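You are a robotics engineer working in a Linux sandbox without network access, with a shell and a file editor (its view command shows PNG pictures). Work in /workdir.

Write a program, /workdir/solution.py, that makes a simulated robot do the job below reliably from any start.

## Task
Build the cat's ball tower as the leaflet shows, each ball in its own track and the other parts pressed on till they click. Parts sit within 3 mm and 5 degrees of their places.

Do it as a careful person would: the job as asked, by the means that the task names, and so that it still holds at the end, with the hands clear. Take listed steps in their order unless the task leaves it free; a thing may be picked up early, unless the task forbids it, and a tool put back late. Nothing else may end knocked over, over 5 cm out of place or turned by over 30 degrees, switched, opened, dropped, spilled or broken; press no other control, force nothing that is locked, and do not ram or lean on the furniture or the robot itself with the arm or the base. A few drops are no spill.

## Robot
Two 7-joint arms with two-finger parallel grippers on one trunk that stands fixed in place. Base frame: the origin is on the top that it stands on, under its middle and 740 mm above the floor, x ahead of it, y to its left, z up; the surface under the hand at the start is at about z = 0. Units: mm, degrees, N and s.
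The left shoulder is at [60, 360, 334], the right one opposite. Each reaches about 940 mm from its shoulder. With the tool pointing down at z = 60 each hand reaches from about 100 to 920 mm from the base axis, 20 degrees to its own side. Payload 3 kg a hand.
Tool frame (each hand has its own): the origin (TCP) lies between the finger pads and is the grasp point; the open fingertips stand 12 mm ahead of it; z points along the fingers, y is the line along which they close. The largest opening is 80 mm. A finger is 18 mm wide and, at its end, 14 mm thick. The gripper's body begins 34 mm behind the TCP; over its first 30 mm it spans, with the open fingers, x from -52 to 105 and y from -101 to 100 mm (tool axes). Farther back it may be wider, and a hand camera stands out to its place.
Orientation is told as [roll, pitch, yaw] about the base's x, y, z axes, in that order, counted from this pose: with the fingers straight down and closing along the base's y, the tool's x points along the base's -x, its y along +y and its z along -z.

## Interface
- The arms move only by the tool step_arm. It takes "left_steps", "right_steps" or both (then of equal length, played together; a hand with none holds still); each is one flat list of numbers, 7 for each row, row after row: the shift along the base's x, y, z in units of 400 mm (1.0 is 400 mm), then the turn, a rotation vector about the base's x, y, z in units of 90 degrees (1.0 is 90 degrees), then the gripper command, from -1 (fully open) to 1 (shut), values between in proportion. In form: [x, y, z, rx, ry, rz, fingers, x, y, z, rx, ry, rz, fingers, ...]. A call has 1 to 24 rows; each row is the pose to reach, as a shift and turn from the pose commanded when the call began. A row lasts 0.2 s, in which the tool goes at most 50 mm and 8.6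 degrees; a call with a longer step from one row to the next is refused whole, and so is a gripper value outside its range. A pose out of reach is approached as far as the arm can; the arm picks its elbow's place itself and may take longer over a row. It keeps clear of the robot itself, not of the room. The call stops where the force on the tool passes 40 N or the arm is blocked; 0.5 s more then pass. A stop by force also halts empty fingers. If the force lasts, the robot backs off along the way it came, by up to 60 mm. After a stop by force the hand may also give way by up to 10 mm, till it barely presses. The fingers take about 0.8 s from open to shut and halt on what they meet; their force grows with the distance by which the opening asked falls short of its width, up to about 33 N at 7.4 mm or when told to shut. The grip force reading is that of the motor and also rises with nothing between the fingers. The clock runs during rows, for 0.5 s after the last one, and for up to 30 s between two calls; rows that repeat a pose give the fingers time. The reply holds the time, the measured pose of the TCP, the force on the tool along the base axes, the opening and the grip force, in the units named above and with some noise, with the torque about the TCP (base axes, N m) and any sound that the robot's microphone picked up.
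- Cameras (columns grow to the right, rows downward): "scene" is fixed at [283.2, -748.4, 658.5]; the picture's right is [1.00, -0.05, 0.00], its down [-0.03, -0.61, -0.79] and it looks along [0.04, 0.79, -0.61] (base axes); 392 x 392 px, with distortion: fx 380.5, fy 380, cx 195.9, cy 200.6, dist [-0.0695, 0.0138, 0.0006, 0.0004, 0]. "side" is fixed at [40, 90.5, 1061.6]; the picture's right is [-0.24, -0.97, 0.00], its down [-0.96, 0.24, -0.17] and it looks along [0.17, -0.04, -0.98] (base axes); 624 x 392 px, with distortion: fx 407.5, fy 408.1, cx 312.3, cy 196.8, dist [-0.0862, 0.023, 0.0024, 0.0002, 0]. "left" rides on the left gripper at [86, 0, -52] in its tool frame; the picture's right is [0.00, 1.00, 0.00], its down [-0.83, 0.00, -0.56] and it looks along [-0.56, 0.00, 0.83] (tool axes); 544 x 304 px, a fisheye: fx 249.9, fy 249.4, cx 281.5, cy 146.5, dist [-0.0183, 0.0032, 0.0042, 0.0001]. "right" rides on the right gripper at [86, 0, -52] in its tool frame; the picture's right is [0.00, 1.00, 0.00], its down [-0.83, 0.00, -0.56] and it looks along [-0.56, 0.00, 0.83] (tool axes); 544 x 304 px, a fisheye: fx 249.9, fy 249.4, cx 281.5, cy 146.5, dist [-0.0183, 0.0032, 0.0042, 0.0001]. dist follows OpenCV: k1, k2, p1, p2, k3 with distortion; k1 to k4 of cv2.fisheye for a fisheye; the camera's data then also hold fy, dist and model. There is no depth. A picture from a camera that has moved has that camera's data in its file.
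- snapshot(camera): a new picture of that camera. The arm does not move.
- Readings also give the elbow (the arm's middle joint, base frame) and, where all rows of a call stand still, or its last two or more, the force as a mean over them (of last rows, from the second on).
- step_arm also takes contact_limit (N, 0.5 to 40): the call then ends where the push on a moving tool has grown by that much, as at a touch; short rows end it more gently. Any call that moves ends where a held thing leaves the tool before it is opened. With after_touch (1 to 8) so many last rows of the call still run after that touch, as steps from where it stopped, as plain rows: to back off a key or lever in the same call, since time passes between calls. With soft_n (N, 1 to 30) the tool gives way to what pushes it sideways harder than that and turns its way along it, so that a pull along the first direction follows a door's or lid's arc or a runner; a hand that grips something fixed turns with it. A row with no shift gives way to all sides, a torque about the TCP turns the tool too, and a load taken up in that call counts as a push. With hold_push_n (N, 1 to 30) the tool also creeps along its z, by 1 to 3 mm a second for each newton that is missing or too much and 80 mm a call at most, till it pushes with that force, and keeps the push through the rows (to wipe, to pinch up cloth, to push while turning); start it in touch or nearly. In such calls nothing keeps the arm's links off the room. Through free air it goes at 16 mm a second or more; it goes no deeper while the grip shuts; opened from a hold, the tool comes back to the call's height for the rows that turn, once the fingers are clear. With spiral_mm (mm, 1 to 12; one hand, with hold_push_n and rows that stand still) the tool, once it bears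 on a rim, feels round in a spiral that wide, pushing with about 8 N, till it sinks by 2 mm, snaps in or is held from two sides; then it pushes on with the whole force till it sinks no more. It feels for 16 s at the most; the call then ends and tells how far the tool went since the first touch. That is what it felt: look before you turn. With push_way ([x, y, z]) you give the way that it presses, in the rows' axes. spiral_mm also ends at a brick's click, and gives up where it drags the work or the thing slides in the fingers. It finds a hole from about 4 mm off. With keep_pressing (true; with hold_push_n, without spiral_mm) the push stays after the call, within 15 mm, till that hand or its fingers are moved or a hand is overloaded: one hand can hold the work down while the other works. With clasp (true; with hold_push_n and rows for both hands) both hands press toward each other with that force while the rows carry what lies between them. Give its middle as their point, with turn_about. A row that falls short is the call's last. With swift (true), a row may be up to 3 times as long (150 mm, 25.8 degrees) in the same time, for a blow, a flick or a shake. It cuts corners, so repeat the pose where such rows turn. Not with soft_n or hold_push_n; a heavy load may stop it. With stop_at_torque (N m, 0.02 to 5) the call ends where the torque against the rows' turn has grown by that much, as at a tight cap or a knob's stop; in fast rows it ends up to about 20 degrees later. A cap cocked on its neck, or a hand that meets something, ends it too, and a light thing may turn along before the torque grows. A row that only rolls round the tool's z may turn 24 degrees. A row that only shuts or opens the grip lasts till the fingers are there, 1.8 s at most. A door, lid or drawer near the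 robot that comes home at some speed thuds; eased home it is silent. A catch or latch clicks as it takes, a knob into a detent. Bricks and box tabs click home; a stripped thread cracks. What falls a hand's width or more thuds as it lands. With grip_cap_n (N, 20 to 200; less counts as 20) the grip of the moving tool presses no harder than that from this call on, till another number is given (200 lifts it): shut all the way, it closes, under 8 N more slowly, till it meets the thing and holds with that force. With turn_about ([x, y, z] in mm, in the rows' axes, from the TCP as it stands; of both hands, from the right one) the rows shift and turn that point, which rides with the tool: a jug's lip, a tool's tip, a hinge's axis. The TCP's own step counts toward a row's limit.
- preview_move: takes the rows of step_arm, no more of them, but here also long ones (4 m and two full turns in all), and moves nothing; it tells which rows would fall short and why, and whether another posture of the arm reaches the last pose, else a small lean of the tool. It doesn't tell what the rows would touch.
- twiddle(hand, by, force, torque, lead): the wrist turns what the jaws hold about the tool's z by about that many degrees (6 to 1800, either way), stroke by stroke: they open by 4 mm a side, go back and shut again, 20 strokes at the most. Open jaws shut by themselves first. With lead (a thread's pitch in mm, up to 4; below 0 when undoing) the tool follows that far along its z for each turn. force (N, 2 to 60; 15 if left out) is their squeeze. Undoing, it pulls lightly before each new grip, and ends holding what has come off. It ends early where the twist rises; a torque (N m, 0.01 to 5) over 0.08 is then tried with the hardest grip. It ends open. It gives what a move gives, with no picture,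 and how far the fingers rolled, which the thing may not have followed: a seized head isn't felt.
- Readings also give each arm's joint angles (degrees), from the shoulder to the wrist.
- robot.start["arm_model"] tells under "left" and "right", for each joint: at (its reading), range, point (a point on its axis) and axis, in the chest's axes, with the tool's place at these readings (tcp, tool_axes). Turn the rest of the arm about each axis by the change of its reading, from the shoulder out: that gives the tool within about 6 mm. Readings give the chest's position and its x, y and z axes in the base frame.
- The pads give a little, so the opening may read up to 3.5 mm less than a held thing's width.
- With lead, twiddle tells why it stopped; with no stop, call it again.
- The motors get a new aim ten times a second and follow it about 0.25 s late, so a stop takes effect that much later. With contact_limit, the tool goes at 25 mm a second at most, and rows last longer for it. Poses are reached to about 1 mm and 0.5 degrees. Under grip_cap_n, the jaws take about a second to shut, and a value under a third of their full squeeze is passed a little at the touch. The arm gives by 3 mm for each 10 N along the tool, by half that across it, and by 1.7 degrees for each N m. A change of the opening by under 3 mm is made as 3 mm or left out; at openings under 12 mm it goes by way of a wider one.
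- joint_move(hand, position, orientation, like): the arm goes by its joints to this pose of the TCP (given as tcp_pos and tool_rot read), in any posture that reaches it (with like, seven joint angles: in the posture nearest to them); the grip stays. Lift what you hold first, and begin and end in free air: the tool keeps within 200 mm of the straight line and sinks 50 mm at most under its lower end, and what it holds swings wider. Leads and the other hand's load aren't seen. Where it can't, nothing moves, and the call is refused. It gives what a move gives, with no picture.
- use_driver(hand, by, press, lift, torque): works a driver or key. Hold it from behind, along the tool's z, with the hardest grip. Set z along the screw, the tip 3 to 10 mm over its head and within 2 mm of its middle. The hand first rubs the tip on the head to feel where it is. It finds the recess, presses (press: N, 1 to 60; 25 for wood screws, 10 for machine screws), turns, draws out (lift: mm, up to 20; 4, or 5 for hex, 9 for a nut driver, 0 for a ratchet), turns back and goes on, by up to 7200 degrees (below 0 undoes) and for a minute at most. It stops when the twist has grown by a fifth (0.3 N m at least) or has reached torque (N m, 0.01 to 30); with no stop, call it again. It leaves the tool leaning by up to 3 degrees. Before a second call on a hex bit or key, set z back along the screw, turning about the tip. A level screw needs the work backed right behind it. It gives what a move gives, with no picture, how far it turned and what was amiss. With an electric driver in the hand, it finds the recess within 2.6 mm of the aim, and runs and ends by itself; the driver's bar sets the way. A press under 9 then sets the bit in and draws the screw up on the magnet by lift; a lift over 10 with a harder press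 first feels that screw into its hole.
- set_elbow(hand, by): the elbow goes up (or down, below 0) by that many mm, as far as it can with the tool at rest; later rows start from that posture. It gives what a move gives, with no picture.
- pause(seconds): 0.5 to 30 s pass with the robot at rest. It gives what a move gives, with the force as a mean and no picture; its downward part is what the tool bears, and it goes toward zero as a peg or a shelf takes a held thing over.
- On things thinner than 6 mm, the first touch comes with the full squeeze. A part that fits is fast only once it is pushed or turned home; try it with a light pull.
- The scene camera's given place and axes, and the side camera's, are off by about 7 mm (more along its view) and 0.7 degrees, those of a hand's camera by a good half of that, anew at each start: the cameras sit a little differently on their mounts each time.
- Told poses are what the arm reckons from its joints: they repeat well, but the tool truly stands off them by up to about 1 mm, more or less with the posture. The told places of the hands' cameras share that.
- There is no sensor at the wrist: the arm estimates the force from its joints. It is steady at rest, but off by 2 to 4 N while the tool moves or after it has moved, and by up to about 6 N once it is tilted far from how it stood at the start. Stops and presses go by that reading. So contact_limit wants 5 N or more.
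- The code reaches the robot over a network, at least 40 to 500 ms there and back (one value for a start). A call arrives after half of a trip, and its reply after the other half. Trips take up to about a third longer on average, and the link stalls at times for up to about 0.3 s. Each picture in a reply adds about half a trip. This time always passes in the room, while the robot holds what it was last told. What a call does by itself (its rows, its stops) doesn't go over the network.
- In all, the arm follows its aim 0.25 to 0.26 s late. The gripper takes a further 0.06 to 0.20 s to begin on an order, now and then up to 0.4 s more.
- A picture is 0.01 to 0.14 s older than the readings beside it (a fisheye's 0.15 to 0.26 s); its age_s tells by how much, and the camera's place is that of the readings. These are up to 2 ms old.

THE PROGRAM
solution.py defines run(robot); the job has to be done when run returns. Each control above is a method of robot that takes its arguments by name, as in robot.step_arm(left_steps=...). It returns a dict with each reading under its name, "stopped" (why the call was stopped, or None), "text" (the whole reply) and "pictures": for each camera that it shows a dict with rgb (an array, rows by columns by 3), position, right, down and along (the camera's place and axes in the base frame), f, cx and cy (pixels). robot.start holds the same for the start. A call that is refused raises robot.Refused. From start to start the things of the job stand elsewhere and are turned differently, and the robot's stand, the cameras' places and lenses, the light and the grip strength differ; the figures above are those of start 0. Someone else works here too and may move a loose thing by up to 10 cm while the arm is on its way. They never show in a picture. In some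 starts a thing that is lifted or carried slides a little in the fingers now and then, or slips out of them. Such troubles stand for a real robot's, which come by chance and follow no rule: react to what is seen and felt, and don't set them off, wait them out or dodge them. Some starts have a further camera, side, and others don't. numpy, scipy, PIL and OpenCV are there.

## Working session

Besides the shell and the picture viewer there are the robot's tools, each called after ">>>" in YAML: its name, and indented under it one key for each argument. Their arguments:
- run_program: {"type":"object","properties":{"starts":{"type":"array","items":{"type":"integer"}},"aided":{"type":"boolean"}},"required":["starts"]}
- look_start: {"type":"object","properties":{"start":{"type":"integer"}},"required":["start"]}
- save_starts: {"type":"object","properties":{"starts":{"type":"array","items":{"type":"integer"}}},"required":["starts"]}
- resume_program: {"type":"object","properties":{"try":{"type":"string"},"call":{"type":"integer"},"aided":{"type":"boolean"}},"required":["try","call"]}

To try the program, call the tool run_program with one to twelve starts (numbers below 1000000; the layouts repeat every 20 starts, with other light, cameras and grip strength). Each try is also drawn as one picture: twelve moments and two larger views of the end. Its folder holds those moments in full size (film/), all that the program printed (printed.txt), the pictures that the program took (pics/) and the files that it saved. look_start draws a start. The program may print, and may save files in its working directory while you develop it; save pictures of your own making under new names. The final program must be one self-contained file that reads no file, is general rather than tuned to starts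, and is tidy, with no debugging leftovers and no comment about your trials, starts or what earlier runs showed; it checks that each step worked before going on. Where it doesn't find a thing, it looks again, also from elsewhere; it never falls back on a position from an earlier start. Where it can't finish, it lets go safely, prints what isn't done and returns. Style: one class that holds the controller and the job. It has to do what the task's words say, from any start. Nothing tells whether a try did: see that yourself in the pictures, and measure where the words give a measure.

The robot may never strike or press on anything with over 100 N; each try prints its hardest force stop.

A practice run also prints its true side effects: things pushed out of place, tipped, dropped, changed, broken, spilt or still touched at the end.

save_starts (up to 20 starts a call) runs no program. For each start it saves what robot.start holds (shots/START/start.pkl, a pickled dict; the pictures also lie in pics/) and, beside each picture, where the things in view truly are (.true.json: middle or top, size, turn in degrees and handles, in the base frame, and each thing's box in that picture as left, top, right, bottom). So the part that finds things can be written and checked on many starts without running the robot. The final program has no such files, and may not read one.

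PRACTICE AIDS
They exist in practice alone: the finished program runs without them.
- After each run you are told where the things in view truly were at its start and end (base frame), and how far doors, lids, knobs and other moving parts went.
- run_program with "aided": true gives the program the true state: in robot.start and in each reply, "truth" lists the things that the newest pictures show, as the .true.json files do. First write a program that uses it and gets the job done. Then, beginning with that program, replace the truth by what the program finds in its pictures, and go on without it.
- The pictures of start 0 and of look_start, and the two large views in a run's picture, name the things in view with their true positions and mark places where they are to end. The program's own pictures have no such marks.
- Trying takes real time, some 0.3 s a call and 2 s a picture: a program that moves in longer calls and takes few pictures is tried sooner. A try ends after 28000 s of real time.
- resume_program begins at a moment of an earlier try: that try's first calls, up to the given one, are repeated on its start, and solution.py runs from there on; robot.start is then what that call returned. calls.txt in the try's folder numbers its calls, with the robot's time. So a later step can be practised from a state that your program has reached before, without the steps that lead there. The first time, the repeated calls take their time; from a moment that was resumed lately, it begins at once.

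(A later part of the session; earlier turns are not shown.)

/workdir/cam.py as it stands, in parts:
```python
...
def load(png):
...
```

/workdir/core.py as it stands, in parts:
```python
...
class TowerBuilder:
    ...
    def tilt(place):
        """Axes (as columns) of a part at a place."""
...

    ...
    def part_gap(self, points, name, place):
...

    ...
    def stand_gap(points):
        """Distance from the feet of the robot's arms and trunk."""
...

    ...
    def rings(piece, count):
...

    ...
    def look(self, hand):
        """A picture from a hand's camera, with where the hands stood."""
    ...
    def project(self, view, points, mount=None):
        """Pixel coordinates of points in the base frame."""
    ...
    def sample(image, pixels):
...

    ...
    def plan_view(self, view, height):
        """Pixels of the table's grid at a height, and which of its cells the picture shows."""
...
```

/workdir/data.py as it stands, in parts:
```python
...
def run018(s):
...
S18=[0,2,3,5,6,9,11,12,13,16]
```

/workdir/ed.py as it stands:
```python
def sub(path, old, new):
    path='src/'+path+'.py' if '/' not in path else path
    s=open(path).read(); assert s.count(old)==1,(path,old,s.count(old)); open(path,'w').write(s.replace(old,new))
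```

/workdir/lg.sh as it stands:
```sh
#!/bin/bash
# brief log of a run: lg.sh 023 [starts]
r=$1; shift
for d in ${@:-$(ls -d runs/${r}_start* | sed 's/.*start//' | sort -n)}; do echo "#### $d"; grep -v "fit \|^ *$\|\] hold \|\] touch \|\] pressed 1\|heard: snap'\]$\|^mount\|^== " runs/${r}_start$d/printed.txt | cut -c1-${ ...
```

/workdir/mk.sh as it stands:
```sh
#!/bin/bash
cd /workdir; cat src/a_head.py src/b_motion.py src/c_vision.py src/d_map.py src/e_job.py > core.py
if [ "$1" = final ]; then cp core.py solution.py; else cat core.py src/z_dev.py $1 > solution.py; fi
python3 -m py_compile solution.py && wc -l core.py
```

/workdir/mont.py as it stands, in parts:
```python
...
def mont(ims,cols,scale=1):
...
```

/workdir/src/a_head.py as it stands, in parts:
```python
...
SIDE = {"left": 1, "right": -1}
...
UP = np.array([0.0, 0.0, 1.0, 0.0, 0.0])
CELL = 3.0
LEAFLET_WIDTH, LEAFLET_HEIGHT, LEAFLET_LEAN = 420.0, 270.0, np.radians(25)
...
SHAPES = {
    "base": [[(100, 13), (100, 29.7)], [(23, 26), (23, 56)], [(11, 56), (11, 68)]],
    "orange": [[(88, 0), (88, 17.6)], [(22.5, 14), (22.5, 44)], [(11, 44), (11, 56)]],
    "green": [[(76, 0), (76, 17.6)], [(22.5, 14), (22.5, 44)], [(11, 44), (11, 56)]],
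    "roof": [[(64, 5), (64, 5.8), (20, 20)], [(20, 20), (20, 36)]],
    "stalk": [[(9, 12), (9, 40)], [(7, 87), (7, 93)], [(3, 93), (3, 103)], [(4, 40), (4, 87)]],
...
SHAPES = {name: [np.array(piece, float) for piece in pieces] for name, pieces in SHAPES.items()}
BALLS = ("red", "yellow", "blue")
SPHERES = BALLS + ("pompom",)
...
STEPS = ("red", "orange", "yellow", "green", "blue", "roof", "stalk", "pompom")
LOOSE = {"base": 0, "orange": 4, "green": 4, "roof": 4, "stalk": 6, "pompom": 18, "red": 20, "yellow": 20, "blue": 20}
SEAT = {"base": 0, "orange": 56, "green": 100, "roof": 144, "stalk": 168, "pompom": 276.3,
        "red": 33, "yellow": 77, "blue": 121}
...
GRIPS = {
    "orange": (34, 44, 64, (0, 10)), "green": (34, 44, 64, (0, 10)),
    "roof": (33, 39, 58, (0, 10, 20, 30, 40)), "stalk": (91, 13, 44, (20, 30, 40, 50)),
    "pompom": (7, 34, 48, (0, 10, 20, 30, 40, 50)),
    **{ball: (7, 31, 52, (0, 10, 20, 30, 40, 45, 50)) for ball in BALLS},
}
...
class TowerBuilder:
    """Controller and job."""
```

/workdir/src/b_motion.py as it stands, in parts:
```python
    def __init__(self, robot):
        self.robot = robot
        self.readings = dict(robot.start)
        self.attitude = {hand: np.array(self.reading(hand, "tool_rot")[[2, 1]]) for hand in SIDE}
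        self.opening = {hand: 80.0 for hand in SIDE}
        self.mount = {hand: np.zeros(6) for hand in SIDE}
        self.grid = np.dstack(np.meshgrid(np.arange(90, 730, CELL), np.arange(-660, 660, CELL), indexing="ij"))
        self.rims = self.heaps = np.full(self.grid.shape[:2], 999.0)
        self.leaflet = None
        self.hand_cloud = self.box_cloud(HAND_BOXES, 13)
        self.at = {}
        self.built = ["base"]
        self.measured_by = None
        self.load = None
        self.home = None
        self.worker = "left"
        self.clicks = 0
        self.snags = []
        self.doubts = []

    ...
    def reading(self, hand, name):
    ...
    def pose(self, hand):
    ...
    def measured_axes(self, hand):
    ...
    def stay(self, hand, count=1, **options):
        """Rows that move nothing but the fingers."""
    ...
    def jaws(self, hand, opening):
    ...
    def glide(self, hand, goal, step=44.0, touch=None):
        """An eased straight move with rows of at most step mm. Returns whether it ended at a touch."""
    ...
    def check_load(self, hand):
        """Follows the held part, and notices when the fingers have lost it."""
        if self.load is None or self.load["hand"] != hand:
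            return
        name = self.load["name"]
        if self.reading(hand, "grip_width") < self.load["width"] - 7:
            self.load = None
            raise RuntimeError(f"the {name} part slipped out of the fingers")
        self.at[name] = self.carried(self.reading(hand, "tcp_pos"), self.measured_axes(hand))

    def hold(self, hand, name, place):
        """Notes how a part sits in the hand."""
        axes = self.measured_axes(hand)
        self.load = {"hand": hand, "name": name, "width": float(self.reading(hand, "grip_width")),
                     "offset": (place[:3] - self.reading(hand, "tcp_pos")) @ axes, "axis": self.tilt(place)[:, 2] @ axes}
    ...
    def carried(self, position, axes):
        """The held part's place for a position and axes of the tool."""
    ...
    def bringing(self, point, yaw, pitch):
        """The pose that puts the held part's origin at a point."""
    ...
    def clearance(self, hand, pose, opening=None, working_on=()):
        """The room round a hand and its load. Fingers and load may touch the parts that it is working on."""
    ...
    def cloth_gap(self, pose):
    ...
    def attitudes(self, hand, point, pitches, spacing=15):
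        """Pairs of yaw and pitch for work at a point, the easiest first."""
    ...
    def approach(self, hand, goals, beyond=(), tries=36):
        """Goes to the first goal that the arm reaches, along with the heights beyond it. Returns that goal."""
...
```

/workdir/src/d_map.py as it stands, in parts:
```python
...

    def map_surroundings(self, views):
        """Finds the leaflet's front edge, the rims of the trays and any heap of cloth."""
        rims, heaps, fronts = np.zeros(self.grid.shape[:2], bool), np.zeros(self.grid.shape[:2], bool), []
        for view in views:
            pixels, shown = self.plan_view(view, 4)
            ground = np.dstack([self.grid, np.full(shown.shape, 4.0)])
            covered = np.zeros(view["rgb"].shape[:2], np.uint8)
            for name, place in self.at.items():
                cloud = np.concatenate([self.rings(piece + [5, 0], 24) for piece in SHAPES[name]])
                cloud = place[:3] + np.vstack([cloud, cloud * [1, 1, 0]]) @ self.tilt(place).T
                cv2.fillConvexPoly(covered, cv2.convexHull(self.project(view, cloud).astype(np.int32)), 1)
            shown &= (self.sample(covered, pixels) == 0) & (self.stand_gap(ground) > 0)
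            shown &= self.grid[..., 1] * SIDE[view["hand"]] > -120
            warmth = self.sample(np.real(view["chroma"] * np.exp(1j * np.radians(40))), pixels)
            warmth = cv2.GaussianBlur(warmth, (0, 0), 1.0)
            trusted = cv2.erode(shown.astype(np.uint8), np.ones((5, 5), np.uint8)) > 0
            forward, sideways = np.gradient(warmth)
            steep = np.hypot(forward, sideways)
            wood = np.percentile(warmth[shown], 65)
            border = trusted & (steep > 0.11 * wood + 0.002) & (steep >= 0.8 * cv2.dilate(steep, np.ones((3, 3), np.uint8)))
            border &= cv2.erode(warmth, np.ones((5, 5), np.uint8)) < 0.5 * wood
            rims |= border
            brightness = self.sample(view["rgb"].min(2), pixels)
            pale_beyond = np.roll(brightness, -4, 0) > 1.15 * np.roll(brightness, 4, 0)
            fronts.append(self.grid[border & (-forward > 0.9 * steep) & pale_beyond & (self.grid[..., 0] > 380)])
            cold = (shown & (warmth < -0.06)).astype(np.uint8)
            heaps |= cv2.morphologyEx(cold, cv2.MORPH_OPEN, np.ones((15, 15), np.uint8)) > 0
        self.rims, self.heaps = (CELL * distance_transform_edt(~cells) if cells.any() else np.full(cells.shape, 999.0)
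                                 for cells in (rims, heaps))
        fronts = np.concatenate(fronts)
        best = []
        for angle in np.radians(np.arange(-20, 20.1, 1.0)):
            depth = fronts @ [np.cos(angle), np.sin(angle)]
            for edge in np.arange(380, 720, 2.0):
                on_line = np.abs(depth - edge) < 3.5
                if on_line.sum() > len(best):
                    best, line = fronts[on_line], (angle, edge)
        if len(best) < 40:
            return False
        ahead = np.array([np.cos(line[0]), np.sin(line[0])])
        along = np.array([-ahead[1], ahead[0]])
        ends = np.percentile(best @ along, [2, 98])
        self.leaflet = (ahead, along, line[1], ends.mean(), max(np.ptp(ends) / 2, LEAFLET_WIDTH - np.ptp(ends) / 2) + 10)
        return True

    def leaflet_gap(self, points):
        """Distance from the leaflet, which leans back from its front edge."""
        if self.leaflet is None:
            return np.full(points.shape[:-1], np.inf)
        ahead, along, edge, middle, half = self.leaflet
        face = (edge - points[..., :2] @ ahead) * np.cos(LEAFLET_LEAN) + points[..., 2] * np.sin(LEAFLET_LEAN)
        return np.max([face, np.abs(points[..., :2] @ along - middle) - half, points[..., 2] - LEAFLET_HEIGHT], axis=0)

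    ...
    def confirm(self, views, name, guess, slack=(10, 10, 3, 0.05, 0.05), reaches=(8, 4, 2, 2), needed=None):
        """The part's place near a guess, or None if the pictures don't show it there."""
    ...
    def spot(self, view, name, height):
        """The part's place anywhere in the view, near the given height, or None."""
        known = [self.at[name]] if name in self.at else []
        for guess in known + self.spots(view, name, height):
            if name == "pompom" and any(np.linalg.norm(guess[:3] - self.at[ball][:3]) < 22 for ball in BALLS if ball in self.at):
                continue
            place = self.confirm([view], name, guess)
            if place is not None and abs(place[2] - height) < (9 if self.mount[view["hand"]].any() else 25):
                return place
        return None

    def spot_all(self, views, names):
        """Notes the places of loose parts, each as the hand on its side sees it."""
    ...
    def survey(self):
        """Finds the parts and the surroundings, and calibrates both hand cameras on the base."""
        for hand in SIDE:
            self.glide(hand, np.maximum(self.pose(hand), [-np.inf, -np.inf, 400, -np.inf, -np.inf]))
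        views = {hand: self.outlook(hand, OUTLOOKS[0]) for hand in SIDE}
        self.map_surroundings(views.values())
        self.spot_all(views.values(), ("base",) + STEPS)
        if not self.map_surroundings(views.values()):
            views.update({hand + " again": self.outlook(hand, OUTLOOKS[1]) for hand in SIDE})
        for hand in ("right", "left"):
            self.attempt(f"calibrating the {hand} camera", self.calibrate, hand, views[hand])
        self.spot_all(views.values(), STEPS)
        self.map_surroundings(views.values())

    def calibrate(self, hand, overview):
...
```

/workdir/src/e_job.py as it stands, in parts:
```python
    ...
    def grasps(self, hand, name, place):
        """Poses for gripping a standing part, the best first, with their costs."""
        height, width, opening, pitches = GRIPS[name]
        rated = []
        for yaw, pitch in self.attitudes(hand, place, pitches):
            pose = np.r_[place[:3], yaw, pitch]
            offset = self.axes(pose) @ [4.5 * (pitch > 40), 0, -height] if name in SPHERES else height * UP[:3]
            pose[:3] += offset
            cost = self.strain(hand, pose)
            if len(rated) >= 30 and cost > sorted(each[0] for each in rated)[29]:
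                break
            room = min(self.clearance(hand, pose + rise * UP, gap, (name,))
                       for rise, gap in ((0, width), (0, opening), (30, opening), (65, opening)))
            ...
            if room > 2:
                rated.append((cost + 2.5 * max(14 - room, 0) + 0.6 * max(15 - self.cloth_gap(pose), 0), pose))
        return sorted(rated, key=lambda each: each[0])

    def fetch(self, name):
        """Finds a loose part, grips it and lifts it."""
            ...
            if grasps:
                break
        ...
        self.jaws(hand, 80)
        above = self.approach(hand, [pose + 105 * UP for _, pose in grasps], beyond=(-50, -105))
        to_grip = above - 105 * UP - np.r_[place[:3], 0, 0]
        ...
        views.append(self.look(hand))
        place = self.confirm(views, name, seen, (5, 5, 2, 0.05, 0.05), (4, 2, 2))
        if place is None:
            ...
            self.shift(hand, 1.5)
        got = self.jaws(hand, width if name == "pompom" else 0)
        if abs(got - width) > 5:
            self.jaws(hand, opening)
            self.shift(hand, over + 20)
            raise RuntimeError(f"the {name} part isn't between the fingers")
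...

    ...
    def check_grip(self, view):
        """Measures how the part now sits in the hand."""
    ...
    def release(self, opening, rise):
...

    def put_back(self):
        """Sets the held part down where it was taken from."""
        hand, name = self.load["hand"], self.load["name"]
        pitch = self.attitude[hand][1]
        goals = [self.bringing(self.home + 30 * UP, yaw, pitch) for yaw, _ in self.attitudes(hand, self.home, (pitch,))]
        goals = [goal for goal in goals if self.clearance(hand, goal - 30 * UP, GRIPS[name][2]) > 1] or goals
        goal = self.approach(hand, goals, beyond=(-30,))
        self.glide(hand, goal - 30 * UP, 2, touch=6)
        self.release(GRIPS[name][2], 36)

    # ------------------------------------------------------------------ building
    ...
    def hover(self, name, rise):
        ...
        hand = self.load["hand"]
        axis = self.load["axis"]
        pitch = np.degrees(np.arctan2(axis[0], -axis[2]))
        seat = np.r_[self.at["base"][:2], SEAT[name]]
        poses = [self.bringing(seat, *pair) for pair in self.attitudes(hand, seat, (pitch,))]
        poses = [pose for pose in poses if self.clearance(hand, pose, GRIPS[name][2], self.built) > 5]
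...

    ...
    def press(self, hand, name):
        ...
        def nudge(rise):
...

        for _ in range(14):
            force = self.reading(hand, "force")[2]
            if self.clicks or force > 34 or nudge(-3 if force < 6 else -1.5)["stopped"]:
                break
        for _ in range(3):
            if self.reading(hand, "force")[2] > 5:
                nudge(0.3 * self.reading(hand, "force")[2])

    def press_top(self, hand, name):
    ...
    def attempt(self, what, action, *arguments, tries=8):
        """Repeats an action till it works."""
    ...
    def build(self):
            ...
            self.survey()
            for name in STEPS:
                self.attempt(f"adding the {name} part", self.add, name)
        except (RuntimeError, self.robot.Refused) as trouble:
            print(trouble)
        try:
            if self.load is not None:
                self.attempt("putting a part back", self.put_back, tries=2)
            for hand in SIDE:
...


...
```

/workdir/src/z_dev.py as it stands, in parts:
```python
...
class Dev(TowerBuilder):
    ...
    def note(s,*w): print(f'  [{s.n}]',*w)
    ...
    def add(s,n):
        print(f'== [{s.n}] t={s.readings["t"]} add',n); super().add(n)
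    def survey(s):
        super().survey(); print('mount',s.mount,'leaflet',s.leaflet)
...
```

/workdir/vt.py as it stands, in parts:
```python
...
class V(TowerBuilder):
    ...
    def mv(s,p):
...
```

>>> resume_program:
  try: "024_start13"
  call: 234
  aided: true

```text
start 13: the program crashed; ended at 352 s after 2 calls; force stops 0; side effects: cat pompom is still touched; picture: runs/025_start13/film.png
truly, at the start (base frame, mm): cat tower base middle [315.0, -35.0, 34.0], turned -72.0 degrees; track ball middle [289.0, 268.0, 22.0], turned -88.0 degrees; track ball middle [291.0, 193.0, 22.0], turned -88.0 degrees; track ball middle [287.0, 343.0, 22.0], turned -88.0 degrees; middle ball track middle [444.0, 282.0, 32.0], turned -88.0 degrees; upper ball track middle [453.0, -421.0, 32.0], turned -97.0 degrees; tower roof middle [317.0, -315.0, 22.0], turned -97.0 degrees; spring stalk middle [286.0, -446.0, 58.0], turned -97.0 degrees; felt pompom middle [498.0, 76.0, 17.0], turned 108.0 degrees; cat tower leaflet middle [692.0, -37.0, 133.0], turned -90.0 degrees; first cat tower tray middle [394.0, 261.0, 6.0], turned -88.0 degrees; blue t-shirt middle [399.0, 505.0, 39.0], its own corners (two of the hem, then the upper outer ends) [[403.0, 428.0, 7.0], [372.0, 511.0, 2.0], [499.0, 525.0, 1.0], [327.0, 449.0, 3.0]], the middle of its top edge [474.0, 566.0, 7.0], 15% lying open; second cat tower tray middle [390.0, -373.0, 9.0], turned -97.0 degrees
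truly, at the end (base frame, mm): cat tower base middle [315.0, -34.0, 34.0], turned -72.0 degrees; track ball middle [250.0, 4.0, 33.0], turned -119.0 degrees; track ball middle [259.0, -2.0, 77.0], turned -104.0 degrees; track ball middle [268.0, -8.0, 121.0], turned -77.0 degrees; middle ball track middle [315.0, -34.0, 84.0], turned -119.0 degrees; upper ball track middle [315.0, -34.0, 128.0], turned -67.0 degrees; tower roof middle [315.0, -34.0, 162.0], turned -68.0 degrees; spring stalk middle [315.0, -34.0, 220.0], turned -52.0 degrees; felt pompom middle [499.0, 76.0, 17.0], turned 108.0 degrees; first cat tower tray middle [394.0, 261.0, 6.0], turned -88.0 degrees; cat tower leaflet middle [692.0, -37.0, 133.0], turned -90.0 degrees; second cat tower tray middle [390.0, -373.0, 9.0], turned -97.0 degrees; blue t-shirt middle [399.0, 505.0, 39.0], its own corners (two of the hem, then the upper outer ends) [[403.0, 428.0, 7.0], [372.0, 511.0, 2.0], [499.0, 525.0, 1.0], [327.0, 449.0, 3.0]], the middle of its top edge [474.0, 566.0, 7.0], 15% lying open
start 350.8 [498.2, 76.4, 23.1] w 48.1 F 0.1 None ([498.0, 76.0, 17.0], 0)
close 352.0 [498.1, 76.4, 23.1] w 32.2 F 0.8 None ([499.0, 76.0, 17.0], 0)
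Traceback (most recent call last):
  File "solution.py", line 8, in run
    show('snap',robot.snapshot(camera='left'))
    ~~~~^^^^^^^^^^^^^^^^^^^^^^^^^^^^^^^^^^^^^^
  File "solution.py", line 4, in show
    print(tag,r['t'],r['left_tcp_pos'],'w',r['left_grip_width'],'F',r['left_finger_force'],r.get('stopped'),t and (t[0]['centre'],t[0]['tilt']))
              ~^^^^^
KeyError: 't'
```

```bash
cd /workdir && cat > solution.py <<'EOF'
def run(robot):
    def show(tag,r):
        t=[x for x in r.get('truth',[]) if 'pompom' in x['name']]
        print(tag,r.get('t'),r.get('left_tcp_pos'),'w',r.get('left_grip_width'),'F',r.get('left_finger_force'),r.get('stopped'),t and (t[0]['centre'],t[0]['tilt']))
    show('start',robot.start)
    g=1-34/40
    show('close',robot.step_arm(left_steps=[0,0,0,0,0,0,g]))
    for k in range(2): show('stay',robot.step_arm(left_steps=[0,0,0,0,0,0,g]*2))
    for k in range(3):
        show('up',robot.step_arm(left_steps=[0,0,0.015,0,0,0,g,0,0,0.03,0,0,0,g]))
        show('snap',robot.snapshot(camera='left'))
    for w in (48,34,48,34,40,34,48,33,48,31):
        show(f'air {w}',robot.step_arm(left_steps=[0,0,0,0,0,0,1-w/40]))
        show('  stay',robot.step_arm(left_steps=[0,0,0,0,0,0,1-w/40]*2))
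EOF
```

```text
(no output)
```

>>> resume_program:
  try: "024_start13"
  call: 234
  aided: true

```text
start 13: the program ran to its end; ended at 378 s after 29 calls; force stops 0; side effects: none; picture: runs/026_start13/film.png
truly, at the start (base frame, mm): cat tower base middle [315.0, -35.0, 34.0], turned -72.0 degrees; track ball middle [289.0, 268.0, 22.0], turned -88.0 degrees; track ball middle [291.0, 193.0, 22.0], turned -88.0 degrees; track ball middle [287.0, 343.0, 22.0], turned -88.0 degrees; middle ball track middle [444.0, 282.0, 32.0], turned -88.0 degrees; upper ball track middle [453.0, -421.0, 32.0], turned -97.0 degrees; tower roof middle [317.0, -315.0, 22.0], turned -97.0 degrees; spring stalk middle [286.0, -446.0, 58.0], turned -97.0 degrees; felt pompom middle [498.0, 76.0, 17.0], turned 108.0 degrees; cat tower leaflet middle [692.0, -37.0, 133.0], turned -90.0 degrees; first cat tower tray middle [394.0, 261.0, 6.0], turned -88.0 degrees; blue t-shirt middle [399.0, 505.0, 39.0], its own corners (two of the hem, then the upper outer ends) [[403.0, 428.0, 7.0], [372.0, 511.0, 2.0], [499.0, 525.0, 1.0], [327.0, 449.0, 3.0]], the middle of its top edge [474.0, 566.0, 7.0], 15% lying open; second cat tower tray middle [390.0, -373.0, 9.0], turned -97.0 degrees
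truly, at the end (base frame, mm): cat tower base middle [315.0, -34.0, 34.0], turned -72.0 degrees; track ball middle [259.0, -2.0, 77.0], turned -104.0 degrees; track ball middle [268.0, -8.0, 121.0], turned -77.0 degrees; middle ball track middle [315.0, -34.0, 84.0], turned -119.0 degrees; upper ball track middle [315.0, -34.0, 128.0], turned -67.0 degrees; tower roof middle [315.0, -34.0, 162.0], turned -68.0 degrees; spring stalk middle [315.0, -34.0, 220.0], turned -52.0 degrees; felt pompom middle [498.0, 76.0, 17.0], turned 108.0 degrees; cat tower leaflet middle [692.0, -37.0, 133.0], turned -90.0 degrees; first cat tower tray middle [394.0, 261.0, 6.0], turned -88.0 degrees; second cat tower tray middle [390.0, -373.0, 9.0], turned -97.0 degrees; blue t-shirt middle [399.0, 505.0, 39.0], its own corners (two of the hem, then the upper outer ends) [[403.0, 428.0, 7.0], [372.0, 511.0, 2.0], [499.0, 525.0, 1.0], [327.0, 449.0, 3.0]], the middle of its top edge [474.0, 566.0, 7.0], 15% lying open
start 350.8 [498.2, 76.4, 23.1] w 48.1 F 0.1 None ([498.0, 76.0, 17.0], 0)
close 352.0 [498.1, 76.4, 23.1] w 32.2 F 0.8 None ([499.0, 76.0, 17.0], 0)
stay 353.0 [498.1, 76.4, 23.1] w 35.1 F 0.1 None ([499.0, 76.0, 17.0], 0)
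stay 354.5 [498.1, 76.4, 23.1] w 34.0 F 0.1 None ([499.0, 76.0, 17.0], 0)
up 355.5 [498.3, 76.6, 35.5] w 34.4 F 0.6 None ([499.0, 76.0, 29.0], 0)
snap None None w None F None None ([499.0, 76.0, 29.0], 0)
up 356.6 [497.9, 76.7, 47.3] w 34.4 F 0.9 None ([498.0, 76.0, 41.0], 0)
snap None None w None F None None ([498.0, 76.0, 41.0], 0)
up 357.8 [498.1, 77.0, 59.6] w 34.4 F 0.4 None ([498.0, 76.0, 53.0], 0)
snap None None w None F None None ([498.0, 76.0, 53.0], 0)
air 48 358.9 [498.0, 76.9, 59.4] w 48.5 F 0.0 None ([498.0, 76.0, 17.0], 0)
  stay 359.9 [498.0, 76.9, 59.4] w 48.5 F 0.0 None ([498.0, 76.0, 17.0], 0)
air 34 360.9 [498.0, 77.0, 59.4] w 34.4 F 0.2 None ([498.0, 76.0, 17.0], 0)
  stay 361.9 [498.0, 77.0, 59.4] w 34.4 F 0.0 None ([498.0, 76.0, 17.0], 0)
air 48 362.9 [498.0, 77.0, 59.4] w 48.5 F 0.1 None ([498.0, 76.0, 17.0], 0)
  stay 363.9 [498.0, 77.0, 59.4] w 48.5 F 0.1 None ([498.0, 76.0, 17.0], 0)
air 34 364.9 [498.0, 77.0, 59.3] w 34.4 F 0.0 None ([498.0, 76.0, 17.0], 0)
  stay 365.9 [498.0, 77.0, 59.3] w 34.4 F 0.0 None ([498.0, 76.0, 17.0], 0)
air 40 366.9 [498.0, 77.0, 59.3] w 40.3 F 0.1 None ([498.0, 76.0, 17.0], 0)
  stay 367.9 [498.0, 77.0, 59.3] w 40.3 F 0.1 None ([498.0, 76.0, 17.0], 0)
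air 34 368.9 [498.0, 77.0, 59.2] w 34.4 F 0.1 None ([498.0, 76.0, 17.0], 0)
  stay 369.9 [498.0, 77.0, 59.2] w 34.4 F 0.1 None ([498.0, 76.0, 17.0], 0)
air 48 370.9 [498.0, 77.1, 59.2] w 48.5 F 0.1 None ([498.0, 76.0, 17.0], 0)
  stay 371.9 [498.0, 77.1, 59.2] w 48.5 F 0.1 None ([498.0, 76.0, 17.0], 0)
air 33 372.9 [498.0, 77.1, 59.1] w 33.3 F 0.1 None ([498.0, 76.0, 17.0], 0)
  stay 373.9 [498.0, 77.1, 59.2] w 33.3 F 0.0 None ([498.0, 76.0, 17.0], 0)
air 48 375.0 [497.8, 76.8, 59.1] w 48.5 F 0.0 None ([498.0, 76.0, 17.0], 0)
  stay 376.0 [497.8, 76.7, 59.1] w 48.5 F 0.1 None ([498.0, 76.0, 17.0], 0)
air 31 377.2 [497.9, 76.9, 59.1] w 31.4 F 0.1 None ([498.0, 76.0, 17.0], 0)
  stay 378.2 [497.9, 76.9, 59.1] w 31.4 F 0.1 None ([498.0, 76.0, 17.0], 0)
```

```bash
cd /workdir && python3 - <<'EOF'
from ed import sub
# pompom grip
sub('a_head','"pompom": (7, 34, 48,','"pompom": (7, 33, 48,')
sub('e_job','''        got = self.jaws(hand, width if name == "pompom" else 0)
        if abs(got - width) > 5:''','''        self.jaws(hand, width if name == "pompom" else 0)
        if name == "pompom":
            self.stay(hand, 8)
        if abs(self.reading(hand, "grip_width") - width) > 5:''')
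sub('e_job','[4.5 * (pitch > 40), 0, -height]','[min(pitch / 10, 4.5), 0, -height]')
# easing
sub('e_job','''        for _ in range(14):
            force = self.reading(hand, "force")[2]
            if self.clicks or force > 34 or nudge(-3 if force < 6 else -1.5)["stopped"]:
                break
        for _ in range(3):
            if self.reading(hand, "force")[2] > 5:
                nudge(0.3 * self.reading(hand, "force")[2])
''','''        aim = self.pose(hand)[2]
        for _ in range(14):
            force = self.reading(hand, "force")[2]
            if self.clicks or force > 34:
                break
            step = 3 if force < 6 else 1.5
            aim -= step
            if nudge(-step)["stopped"]:
                return
        if self.pose(hand)[2] > aim + 1.5:
            nudge(self.pose(hand)[2] - aim - 0.5)
''')
# anchored heights
sub('d_map','''        known = [self.at[name]] if name in self.at else []''','''        known = [np.r_[self.at[name][:2], height, 0, 0]] if name in self.at else []''')
sub('d_map','''            place = self.confirm([view], name, guess)
''','''            place = self.confirm([view], name, guess, (10, 10, 1 if name == "stalk" else 3, 0.05, 0.05))
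''')
sub('e_job','''self.confirm(views, name, seen, (5, 5, 2, 0.05, 0.05), (4, 2, 2))''','''self.confirm(views, name, seen, (5, 5, 0.7 if name == "stalk" else 2, 0.05, 0.05), (4, 2, 2), 0.6)''')
# lost loads
sub('b_motion','''        name = self.load["name"]
        if self.reading(hand, "grip_width") < self.load["width"] - 7:
            self.load = None
            raise RuntimeError(f"the {name} part slipped out of the fingers")
        self.at[name] = self.carried(self.reading(hand, "tcp_pos"), self.measured_axes(hand))
''','''        if self.reading(hand, "grip_width") < self.load["width"] - 7:
            self.lose_load()
        self.at[self.load["name"]] = self.carried(self.reading(hand, "tcp_pos"), self.measured_axes(hand))

    def lose_load(self):
        name, self.load = self.load["name"], None
        self.at[name] = self.home
        raise RuntimeError(f"the {name} part slipped out of the fingers")
''')
sub('e_job','''            self.load = None
            raise RuntimeError("the pompom isn't in the hand")
''','''            self.lose_load()
''')
# rims
sub('d_map','''        self.rims, self.heaps = (CELL''','''        lines = cv2.HoughLinesP(rims.astype(np.uint8), 1, np.pi / 180, 22, minLineLength=30, maxLineGap=30)
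        unseen = np.zeros(rims.shape, np.uint8)
        for start, end in np.reshape([] if lines is None else lines, (-1, 2, 2)):
            beyond = 12 * (end - start) / np.linalg.norm(end - start)
            cv2.line(unseen, np.rint(start - beyond).astype(int).tolist(), np.rint(end + beyond).astype(int).tolist(), 1)
        rims |= (unseen > 0) & ~inspected
        self.rims, self.heaps = (CELL''')
sub('d_map','''        rims, heaps, fronts = np.zeros(self.grid.shape[:2], bool), np.zeros(self.grid.shape[:2], bool), []
''','''        rims, heaps, inspected = np.zeros((3,) + self.grid.shape[:2], bool)
        fronts = []
''')
sub('d_map','''            rims |= border
''','''            rims |= border
            inspected |= trusted
''')
EOF
cat >> src/z_dev.py <<'EOF'
import pickle,zlib,base64
_add=Dev.add
def add_saving(s,n):
    if not getattr(s,'saved',None): s.saved=set()
    if n not in s.saved and not getattr(s,'resumed',0):
        s.saved.add(n); st={k:v for k,v in s.__dict__.items() if k not in('robot','readings','grid','hand_cloud','truth')}
        for k in('rims','heaps'): st[k]=np.minimum(st[k],250).round().astype(np.uint8)
        open(f'state_{n}.bin','wb').write(zlib.compress(pickle.dumps(st)))
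    _add(s,n)
Dev.add=add_saving
def restore(robot,blob,cls=None):
    d=(cls or Dev).__new__(cls or Dev)
    start=dict(robot.start)
    if 'left_tool_rot' not in start: start=robot.pause(seconds=0.5)
    class R: pass
    r=R(); r.start=start; TowerBuilder.__init__(d,r); d.robot=robot
    d.__dict__.update(pickle.loads(zlib.decompress(base64.b64decode(blob))))
    d.rims=d.rims.astype(float); d.heaps=d.heaps.astype(float); d.resumed=1
    d.survey=lambda: None
    return d
EOF
cat > mkres.py <<'EOF'
# mkres.py RUNDIR name [extra.py]: dev build that goes on from the start of that step
import sys,pickle,zlib,base64,subprocess,glob
run,name=sys.argv[1:3]
raw=open(glob.glob(f'runs/{run}/**/state_{name}.bin',recursive=True)[0],'rb').read()
print('call',pickle.loads(zlib.decompress(raw))['n'])
extra=open(sys.argv[3]).read() if len(sys.argv)>3 else ''
open('/tmp/res.py','w').write(f'''
BLOB={base64.b64encode(raw)!r}
def run(robot):
    global STEPS
    d=restore(robot,BLOB); add=d.add; d.add=lambda n: None if n in d.built else add(n)
    d.build(); print(' '*2500)
'''+extra)
subprocess.run(['./mk.sh','/tmp/res.py'])
EOF
./mk.sh; cat data.py | head -40; sed -n 1,40p vt4.py
```

```text
1108 core.py
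from cam import *
from mont import mont
NM={'cat tower base':'base','middle ball track':'orange','upper ball track':'green','tower roof':'roof','spring stalk':'stalk','felt pompom':'pompom','cat tower leaflet':'leaflet','blue t-shirt':'shirt'}
HALF=dict(base=34,orange=28,green=28,roof=18,stalk=52,pompom=17,red=16,yellow=16,blue=16,leaflet=133,shirt=39)
def tru(L):
    T={NM[t['name']]:np.array(t['centre'],float) for t in L if t['name'] in NM}
    balls=sorted([t['centre'] for t in L if t['name']=='track ball'],key=lambda c:c[1])
    for n,b in zip(('yellow','red','blue'),balls): T[n]=np.array(b,float)
    return {k:v-[0,0,HALF[k]] for k,v in T.items()}
def run018(s):
    d=f'runs/018_start{s}'; m=json.load(open(d+'/meta.json'))
    fs=[f for f in sorted(glob.glob(d+'/pics/*.png')) if '/000_' not in f]
    P=[load(f) for f in fs]
    for p,x in zip(P,m['meta']): p['meta']=x
    return P,tru(m['truth'])
S18=[0,2,3,5,6,9,11,12,13,16]
from vt import *
B=pickle.load(open('bundle.pkl','rb')); ims=[]
for si,s in enumerate(S18):
    P,T=run018(s); b=V(); W=[b.mv(p) for p in P[:2]]; b.at=B[si][1]
    ok=b.map_surroundings(W); a,l,e,m,h=b.leaflet; c=T['leaflet'][:2]
    print(s,ok,'ang %.0f'%np.degrees(np.arctan2(a[1],a[0])),'edge err %.1f'%(e-(c@a-96.5)),'mid err %.0f half %.0f'%(m-c@l,h),len(b.rims),len(b.heaps))
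    im=np.zeros(b.grid.shape[:2]+(3,),np.uint8)
    for v in W:
        px,sh=b.plan_view(v,4); k=sh&(b.grid[...,1]*SIDE[v['hand']]>0); im[k]=np.clip(b.sample(v['rgb'],px)[k][:,::-1]*130/np.median(v['rgb'].max(2)),0,255)
    for pts,col in ((b.rims,(0,255,255)),(b.fronts,(0,0,255)),(b.heaps,(255,0,255))):
        ij=((pts-[110,-630])/CELL).round().astype(int); im[ij[:,0],ij[:,1]]=col
    ims.append(im[::-1,::-1])
cv2.imwrite('v/a.png',mont(ims[:9],3,1.2))
```

```bash
cd /workdir && cat vt.py | head -40; cat > vt5.py <<'EOF'
from vt import *
ims=[]; import time
for si,s in enumerate(S18):
    P,T=run018(s); b=V(); W=[b.mv(p) for p in P[:2]]
    t0=time.time(); b.map_surroundings(W); b.spot_all(W,("base",)+STEPS); ok=b.map_surroundings(W); print(s,ok,len(b.at),round(time.time()-t0,1))
    im=np.zeros(b.grid.shape[:2]+(3,),np.uint8)
    for v in W:
        px,sh=b.plan_view(v,4); k=sh&(b.grid[...,1]*SIDE[v['hand']]>0); im[k]=np.clip(b.sample(v['rgb'],px)[k][:,::-1]*130/np.median(v['rgb'].max(2)),0,255)
    im[b.rims==0]=(0,255,255); im[b.heaps==0]=(255,0,255)
    ims.append(im[::-1,::-1])
cv2.imwrite('v/a.png',mont(ims[:9],3,1.2))
EOF
python3 vt5.py
```

```text
from data import *
import time
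src=open('src/a_head.py').read()+open('src/c_vision.py').read()+open('src/d_map.py').read()
ns={}; exec(compile(src,'core','exec'),ns); globals().update({k:v for k,v in ns.items() if not k.startswith('__')})
def rpy(r): return Rotation.from_euler('xyz',r,degrees=True).as_matrix()*[-1,1,-1]
class V(TowerBuilder):
    def __init__(s):
        s.mount={h:np.zeros(6) for h in SIDE}; s.at={}
        s.grid=np.dstack(np.meshgrid(np.arange(110,720,CELL),np.arange(-630,630,CELL),indexing='ij'))
        s.leaflet=None
    def mv(s,p):
        m=p['meta']
        return s.make_view(m['hand'],p,[(np.array(m['pos']),rpy(m['rot']),s.finger_boxes(m['w'])),(np.array(m['other'][0]),rpy(m['other'][1]),np.vstack([s.finger_boxes(80),HAND_BOXES]))])
    def draw(s,v,places,z=3,pad=25,reach=2):
        im=cv2.resize(np.clip(v['rgb'][:,:,::-1]*(110/np.median(v['rgb'].max(2))),0,255).astype(np.uint8),None,fx=z,fy=z,interpolation=cv2.INTER_CUBIC); al=[]
        sc={**s.at,**places}
        for n,pl in places.items():
            _,px,_=s.outline(v,n,pl,sc); e=s.edges(v,n,pl,sc,reach)[1]; al.append(px)
            for u in px: cv2.circle(im,tuple(((u+0.5)*z-0.5).round().astype(int)),1,(255,0,255),-1)
            for u in e: cv2.circle(im,tuple(((u+0.5)*z-0.5).round().astype(int)),1,(0,255,255),-1)
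        al=np.concatenate(al)*z
        if len(al)==0: return im[:50,:50]
        x0,y0=np.maximum(al.min(0)-pad,0).astype(int); x1,y1=(al.max(0)+pad).astype(int)
        return cv2.rotate(im[y0:y1,x0:x1],cv2.ROTATE_180)
np.set_printoptions(precision=2,suppress=True,linewidth=150)
IDX=dict(left=(0,2,3),right=(1,6,7))
def calib(b,W,T,pr=False):
    for h,ii in IDX.items():
        g=b.spots(W[ii[0]],'base',0)[0]
        pl,sh=b.fit([W[i] for i in ii],{'base':g},{'base':[30,30,0.3,0.05,0.05]},reaches=(14,8,4,2,2),calibrate=True)
        if pr: print(h,b.mount[h],'err',pl['base'][:3]-T['base'],'%.2f'%sh['base'])
        b.base=getattr(b,'base',{}); b.base[h]=pl['base']
if __name__=='__main__':
    for s in S18:
        P,T=run018(s); b=V(); W=[b.mv(p) for p in P]; t=time.time()
        calib(b,W,T,True)
        if s==6: cv2.imwrite('v/a.png',mont([b.draw(W[i],{'base':b.base['left']},2) for i in (2,3)]+[b.draw(W[0],{'base':b.base['left']},5)],3))
    print(time.time()-t)
0 True 9 5.8
2 True 9 5.5
3 True 9 5.5
5 True 9 5.5
6 True 9 5.2
9 True 9 5.4
11 True 9 5.7
12 True 9 5.3
13 True 9 5.2
16 True 9 5.4
```

View /workdir/v/a.png

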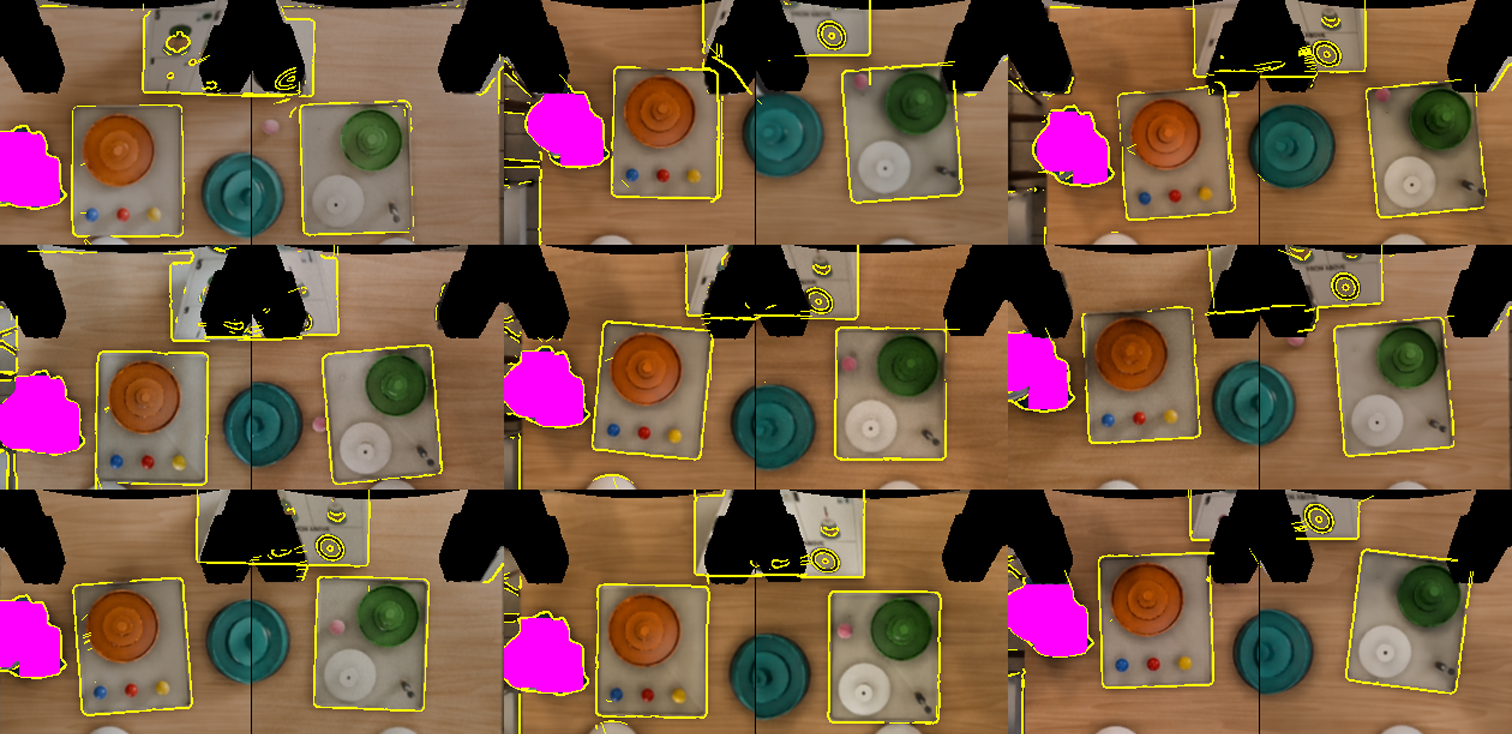

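```bash
cd /workdir && python3 - <<'EOF'
from ed import sub
s=open('src/d_map.py').read()
a=s.index('    def map_surroundings'); b=s.index('    def leaflet_gap')
new='''    def map_surroundings(self, views):
        """Maps the trays' rims, heaps of cloth and the leaflet. Tells whether the leaflet's front edge was seen."""
        rims, heaps, inspected = np.zeros((3,) + self.grid.shape[:2], bool)
        fronts = []
        for view in views:
            pixels, shown = self.plan_view(view, 4)
            covered = np.zeros(view["rgb"].shape[:2], np.uint8)
            for name, place in self.at.items():
                cloud = np.concatenate([self.rings(piece + [5, 0], 24) for piece in SHAPES[name]])
                cloud = place[:3] + np.vstack([cloud, cloud * [1, 1, 0]]) @ self.tilt(place).T
                cv2.fillConvexPoly(covered, cv2.convexHull(self.project(view, cloud).astype(np.int32)), 1)
            shown &= (self.sample(covered, pixels) == 0) & (self.stand_gap(self.grid) > 0)
            shown &= self.grid[..., 1] * SIDE[view["hand"]] > -120
            trusted = cv2.erode(shown.astype(np.uint8), np.ones((5, 5), np.uint8)) > 0
            warmth = self.sample(np.real(view["chroma"] * np.exp(1j * np.radians(40))), pixels)
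            warmth = cv2.GaussianBlur(warmth, (0, 0), 1.0)
            wood = np.percentile(warmth[shown], 65)
            forward, sideways = np.gradient(warmth)
            steep = np.hypot(forward, sideways)
            border = trusted & (steep > 0.11 * wood + 0.002) & (steep >= 0.8 * cv2.dilate(steep, np.ones((3, 3))))
            border &= cv2.erode(warmth, np.ones((5, 5))) < 0.5 * wood
            rims |= border
            inspected |= trusted
            brightness = self.sample(view["rgb"].min(2), pixels)
            pale_beyond = np.roll(brightness, -4, 0) > 1.15 * np.roll(brightness, 4, 0)
            fronts.append(self.grid[border & (-forward > 0.9 * steep) & pale_beyond & (self.grid[..., 0] > 380)])
            cold = (shown & (warmth < -0.06)).astype(np.uint8)
            heaps |= cv2.morphologyEx(cold, cv2.MORPH_OPEN, np.ones((15, 15), np.uint8)) > 0
        self.rims, self.heaps = (CELL * distance_transform_edt(~cells) if cells.any() else np.full(cells.shape, 999.0)
                                 for cells in (self.bridged(rims, inspected), heaps))
        return self.find_leaflet(np.concatenate(fronts))

    @staticmethod
    def bridged(rims, inspected):
        """Carries straight rims on through the cells that were hidden."""
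        lines = cv2.HoughLinesP(rims.astype(np.uint8), 1, np.pi / 180, 22, minLineLength=25, maxLineGap=30)
        near, result = cv2.dilate(rims.astype(np.uint8), np.ones((3, 3))) > 0, rims.copy()
        for start, end in np.reshape([] if lines is None else lines, (-1, 2, 2)):
            beyond = 15 * (end - start) / np.linalg.norm(end - start)
            ends = np.rint([start - beyond, end + beyond]).astype(int).tolist()
            line = cv2.line(np.zeros(rims.shape, np.uint8), *ends, 1) > 0
            if np.sum(line & near) > max(20, 0.55 * np.sum(line & inspected)):
                result |= line & ~inspected
        return result

    def find_leaflet(self, fronts):
        """Takes the longest straight run of these points for the leaflet's front edge."""
        best = []
        for angle in np.radians(np.arange(-20, 20.1, 1.0)):
            depth = fronts @ [np.cos(angle), np.sin(angle)]
            for edge in np.arange(380, 720, 2.0):
                on_line = np.abs(depth - edge) < 3.5
                if on_line.sum() > len(best):
                    best, line = fronts[on_line], (angle, edge)
        if len(best) < 40:
            return False
        ahead = np.array([np.cos(line[0]), np.sin(line[0])])
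        along = np.array([-ahead[1], ahead[0]])
        ends = np.percentile(best @ along, [2, 98])
        seen = np.ptp(ends) / 2
        self.leaflet = (ahead, along, line[1], ends.mean(), max(seen, LEAFLET_WIDTH - seen) + 10)
        return True

'''
open('src/d_map.py','w').write(s[:a]+new+s[b:])
sub('e_job','''    def put_back(self):
        """Sets the held part down where it was taken from."""
        hand, name = self.load["hand"], self.load["name"]
        pitch = self.attitude[hand][1]
        goals = [self.bringing(self.home + 30 * UP, yaw, pitch) for yaw, _ in self.attitudes(hand, self.home, (pitch,))]
        goals = [goal for goal in goals if self.clearance(hand, goal - 30 * UP, GRIPS[name][2]) > 1] or goals
        goal = self.approach(hand, goals, beyond=(-30,))
        self.glide(hand, goal - 30 * UP, 2, touch=6)
        self.release(GRIPS[name][2], 36)
''','''    def upright_pitch(self):
        """The pitch at which the held part stands upright."""
        return np.degrees(np.arctan2(self.load["axis"][0], -self.load["axis"][2]))

    def set_down(self, place):
        """Sets the held part down at a place."""
        hand, name = self.load["hand"], self.load["name"]
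        goals = [self.bringing(place, *pair) for pair in self.attitudes(hand, place, (self.upright_pitch(),))]
        goals = [goal for goal in goals if self.clearance(hand, goal, GRIPS[name][2]) > 1] or goals
        goal = self.approach(hand, [goal + 30 * UP for goal in goals], beyond=(-30,)) - 30 * UP
        self.check_grip(self.look(hand))
        self.glide(hand, self.bringing(place, *goal[3:]) + 8 * UP, 4, touch=6)
        self.glide(hand, self.bringing(place, *goal[3:]), 1.5, touch=6)
        self.release(GRIPS[name][2], 36)

    def foresee(self, step):
        """The parts' places as they will be after a step."""
        done = STEPS[:STEPS.index(step) + 1]
        scene = {name: place for name, place in self.at.items() if name not in done}
        scene.update({name: np.r_[self.at["base"][:2], SEAT[name], 0, 0] for name in done if name not in BALLS})
        return scene

    def walled_in(self, place, step):
        """Whether no hand could take the pompom from a place after a step."""
        now, self.at = self.at, {**self.foresee(step), "pompom": place}
        hand = "left" if place[1] > 0 else "right"
        free = any(room > 7 for _, _, room in self.grasps(hand, "pompom", place))
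        self.at = now
        return not free

    def free_places(self):
        """Bare places for the pompom among the parts' first places, the roomiest first."""
        ground = np.dstack([self.grid, np.full(self.rims.shape, LOOSE["pompom"])])
        room = np.min([2 * self.rims, self.heaps - 60, self.leaflet_gap(ground) - 60, self.stand_gap(ground) - 90] + [
            self.part_gap(ground, name, place) - 50 * (name in self.built)
            for name, place in self.at.items() if name != "pompom"], axis=0)
        area = cv2.convexHull(np.rint((self.first_places - self.grid[0, 0]) / CELL).astype(np.int32)[:, ::-1])
        room *= cv2.fillConvexPoly(np.zeros(room.shape), area, 1)
        peaks = (room >= cv2.dilate(room, np.ones((15, 15)))) & (room > 35)
        return [np.r_[point, 0, 0] for point in ground[peaks][np.argsort(-room[peaks])[:12]]]

    def rescue_pompom(self, step):
        """Moves the pompom aside if a step would leave no room to take it."""
        if "pompom" not in self.at or not self.walled_in(self.at["pompom"], step):
            return
        place = next((place for place in self.free_places() if not self.walled_in(place, "stalk")), None)
        if place is not None:
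            if self.load is None:
                self.fetch("pompom")
            self.set_down(place - 2.5 * UP)
''')
sub('e_job','''max(15 - self.cloth_gap(pose), 0), pose))''','''max(15 - self.cloth_gap(pose), 0), pose, room))''')
sub('e_job','''for _, pose in grasps]''','''for _, pose, _ in grasps]''')
sub('e_job','''        axis = self.load["axis"]
        pitch = np.degrees(np.arctan2(axis[0], -axis[2]))
        seat = np.r_[self.at["base"][:2], SEAT[name]]
        poses = [self.bringing(seat, *pair) for pair in self.attitudes(hand, seat, (pitch,))]''','''        seat = np.r_[self.at["base"][:2], SEAT[name]]
        poses = [self.bringing(seat, *pair) for pair in self.attitudes(hand, seat, (self.upright_pitch(),))]''')
sub('e_job','''        axis = self.load["axis"]
        attitude = self.attitude[hand][0], np.degrees(np.arctan2(axis[0], -axis[2]))
''','''        attitude = self.attitude[hand][0], self.upright_pitch()
''')
sub('e_job','''            for name in STEPS:
                self.attempt(f"adding''','''            for name in STEPS:
                if name not in SPHERES:
                    self.attempt("moving the pompom aside", self.rescue_pompom, name)
                self.attempt(f"adding''')
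sub('e_job','self.put_back, tries=2','self.set_down, self.home, tries=2')
sub('d_map','''        self.spot_all(views.values(), STEPS)
''','''        self.spot_all(views.values(), STEPS)
        self.first_places = np.array([place[:2] for place in self.at.values()])
''')
sub('b_motion','''        self.built = ["base"]''','''        self.first_places = None
        self.built = ["base"]''')
sub('z_dev','''    def survey(s):''','''    def rescue_pompom(s,n):
        if n in s.built: return
        t=time.process_time(); s.note('walled',n,'pompom' in s.at and s.walled_in(s.at['pompom'],n),round(time.process_time()-t,1)); super().rescue_pompom(n)
    def survey(s):''')
EOF
./mk.sh; python3 vt5.py | tail -1; sed -i 's/\\|^== "/\\|^== \\|walled .* False"/' lg.sh
```

```text
1160 core.py
16 True 9 5.5
```

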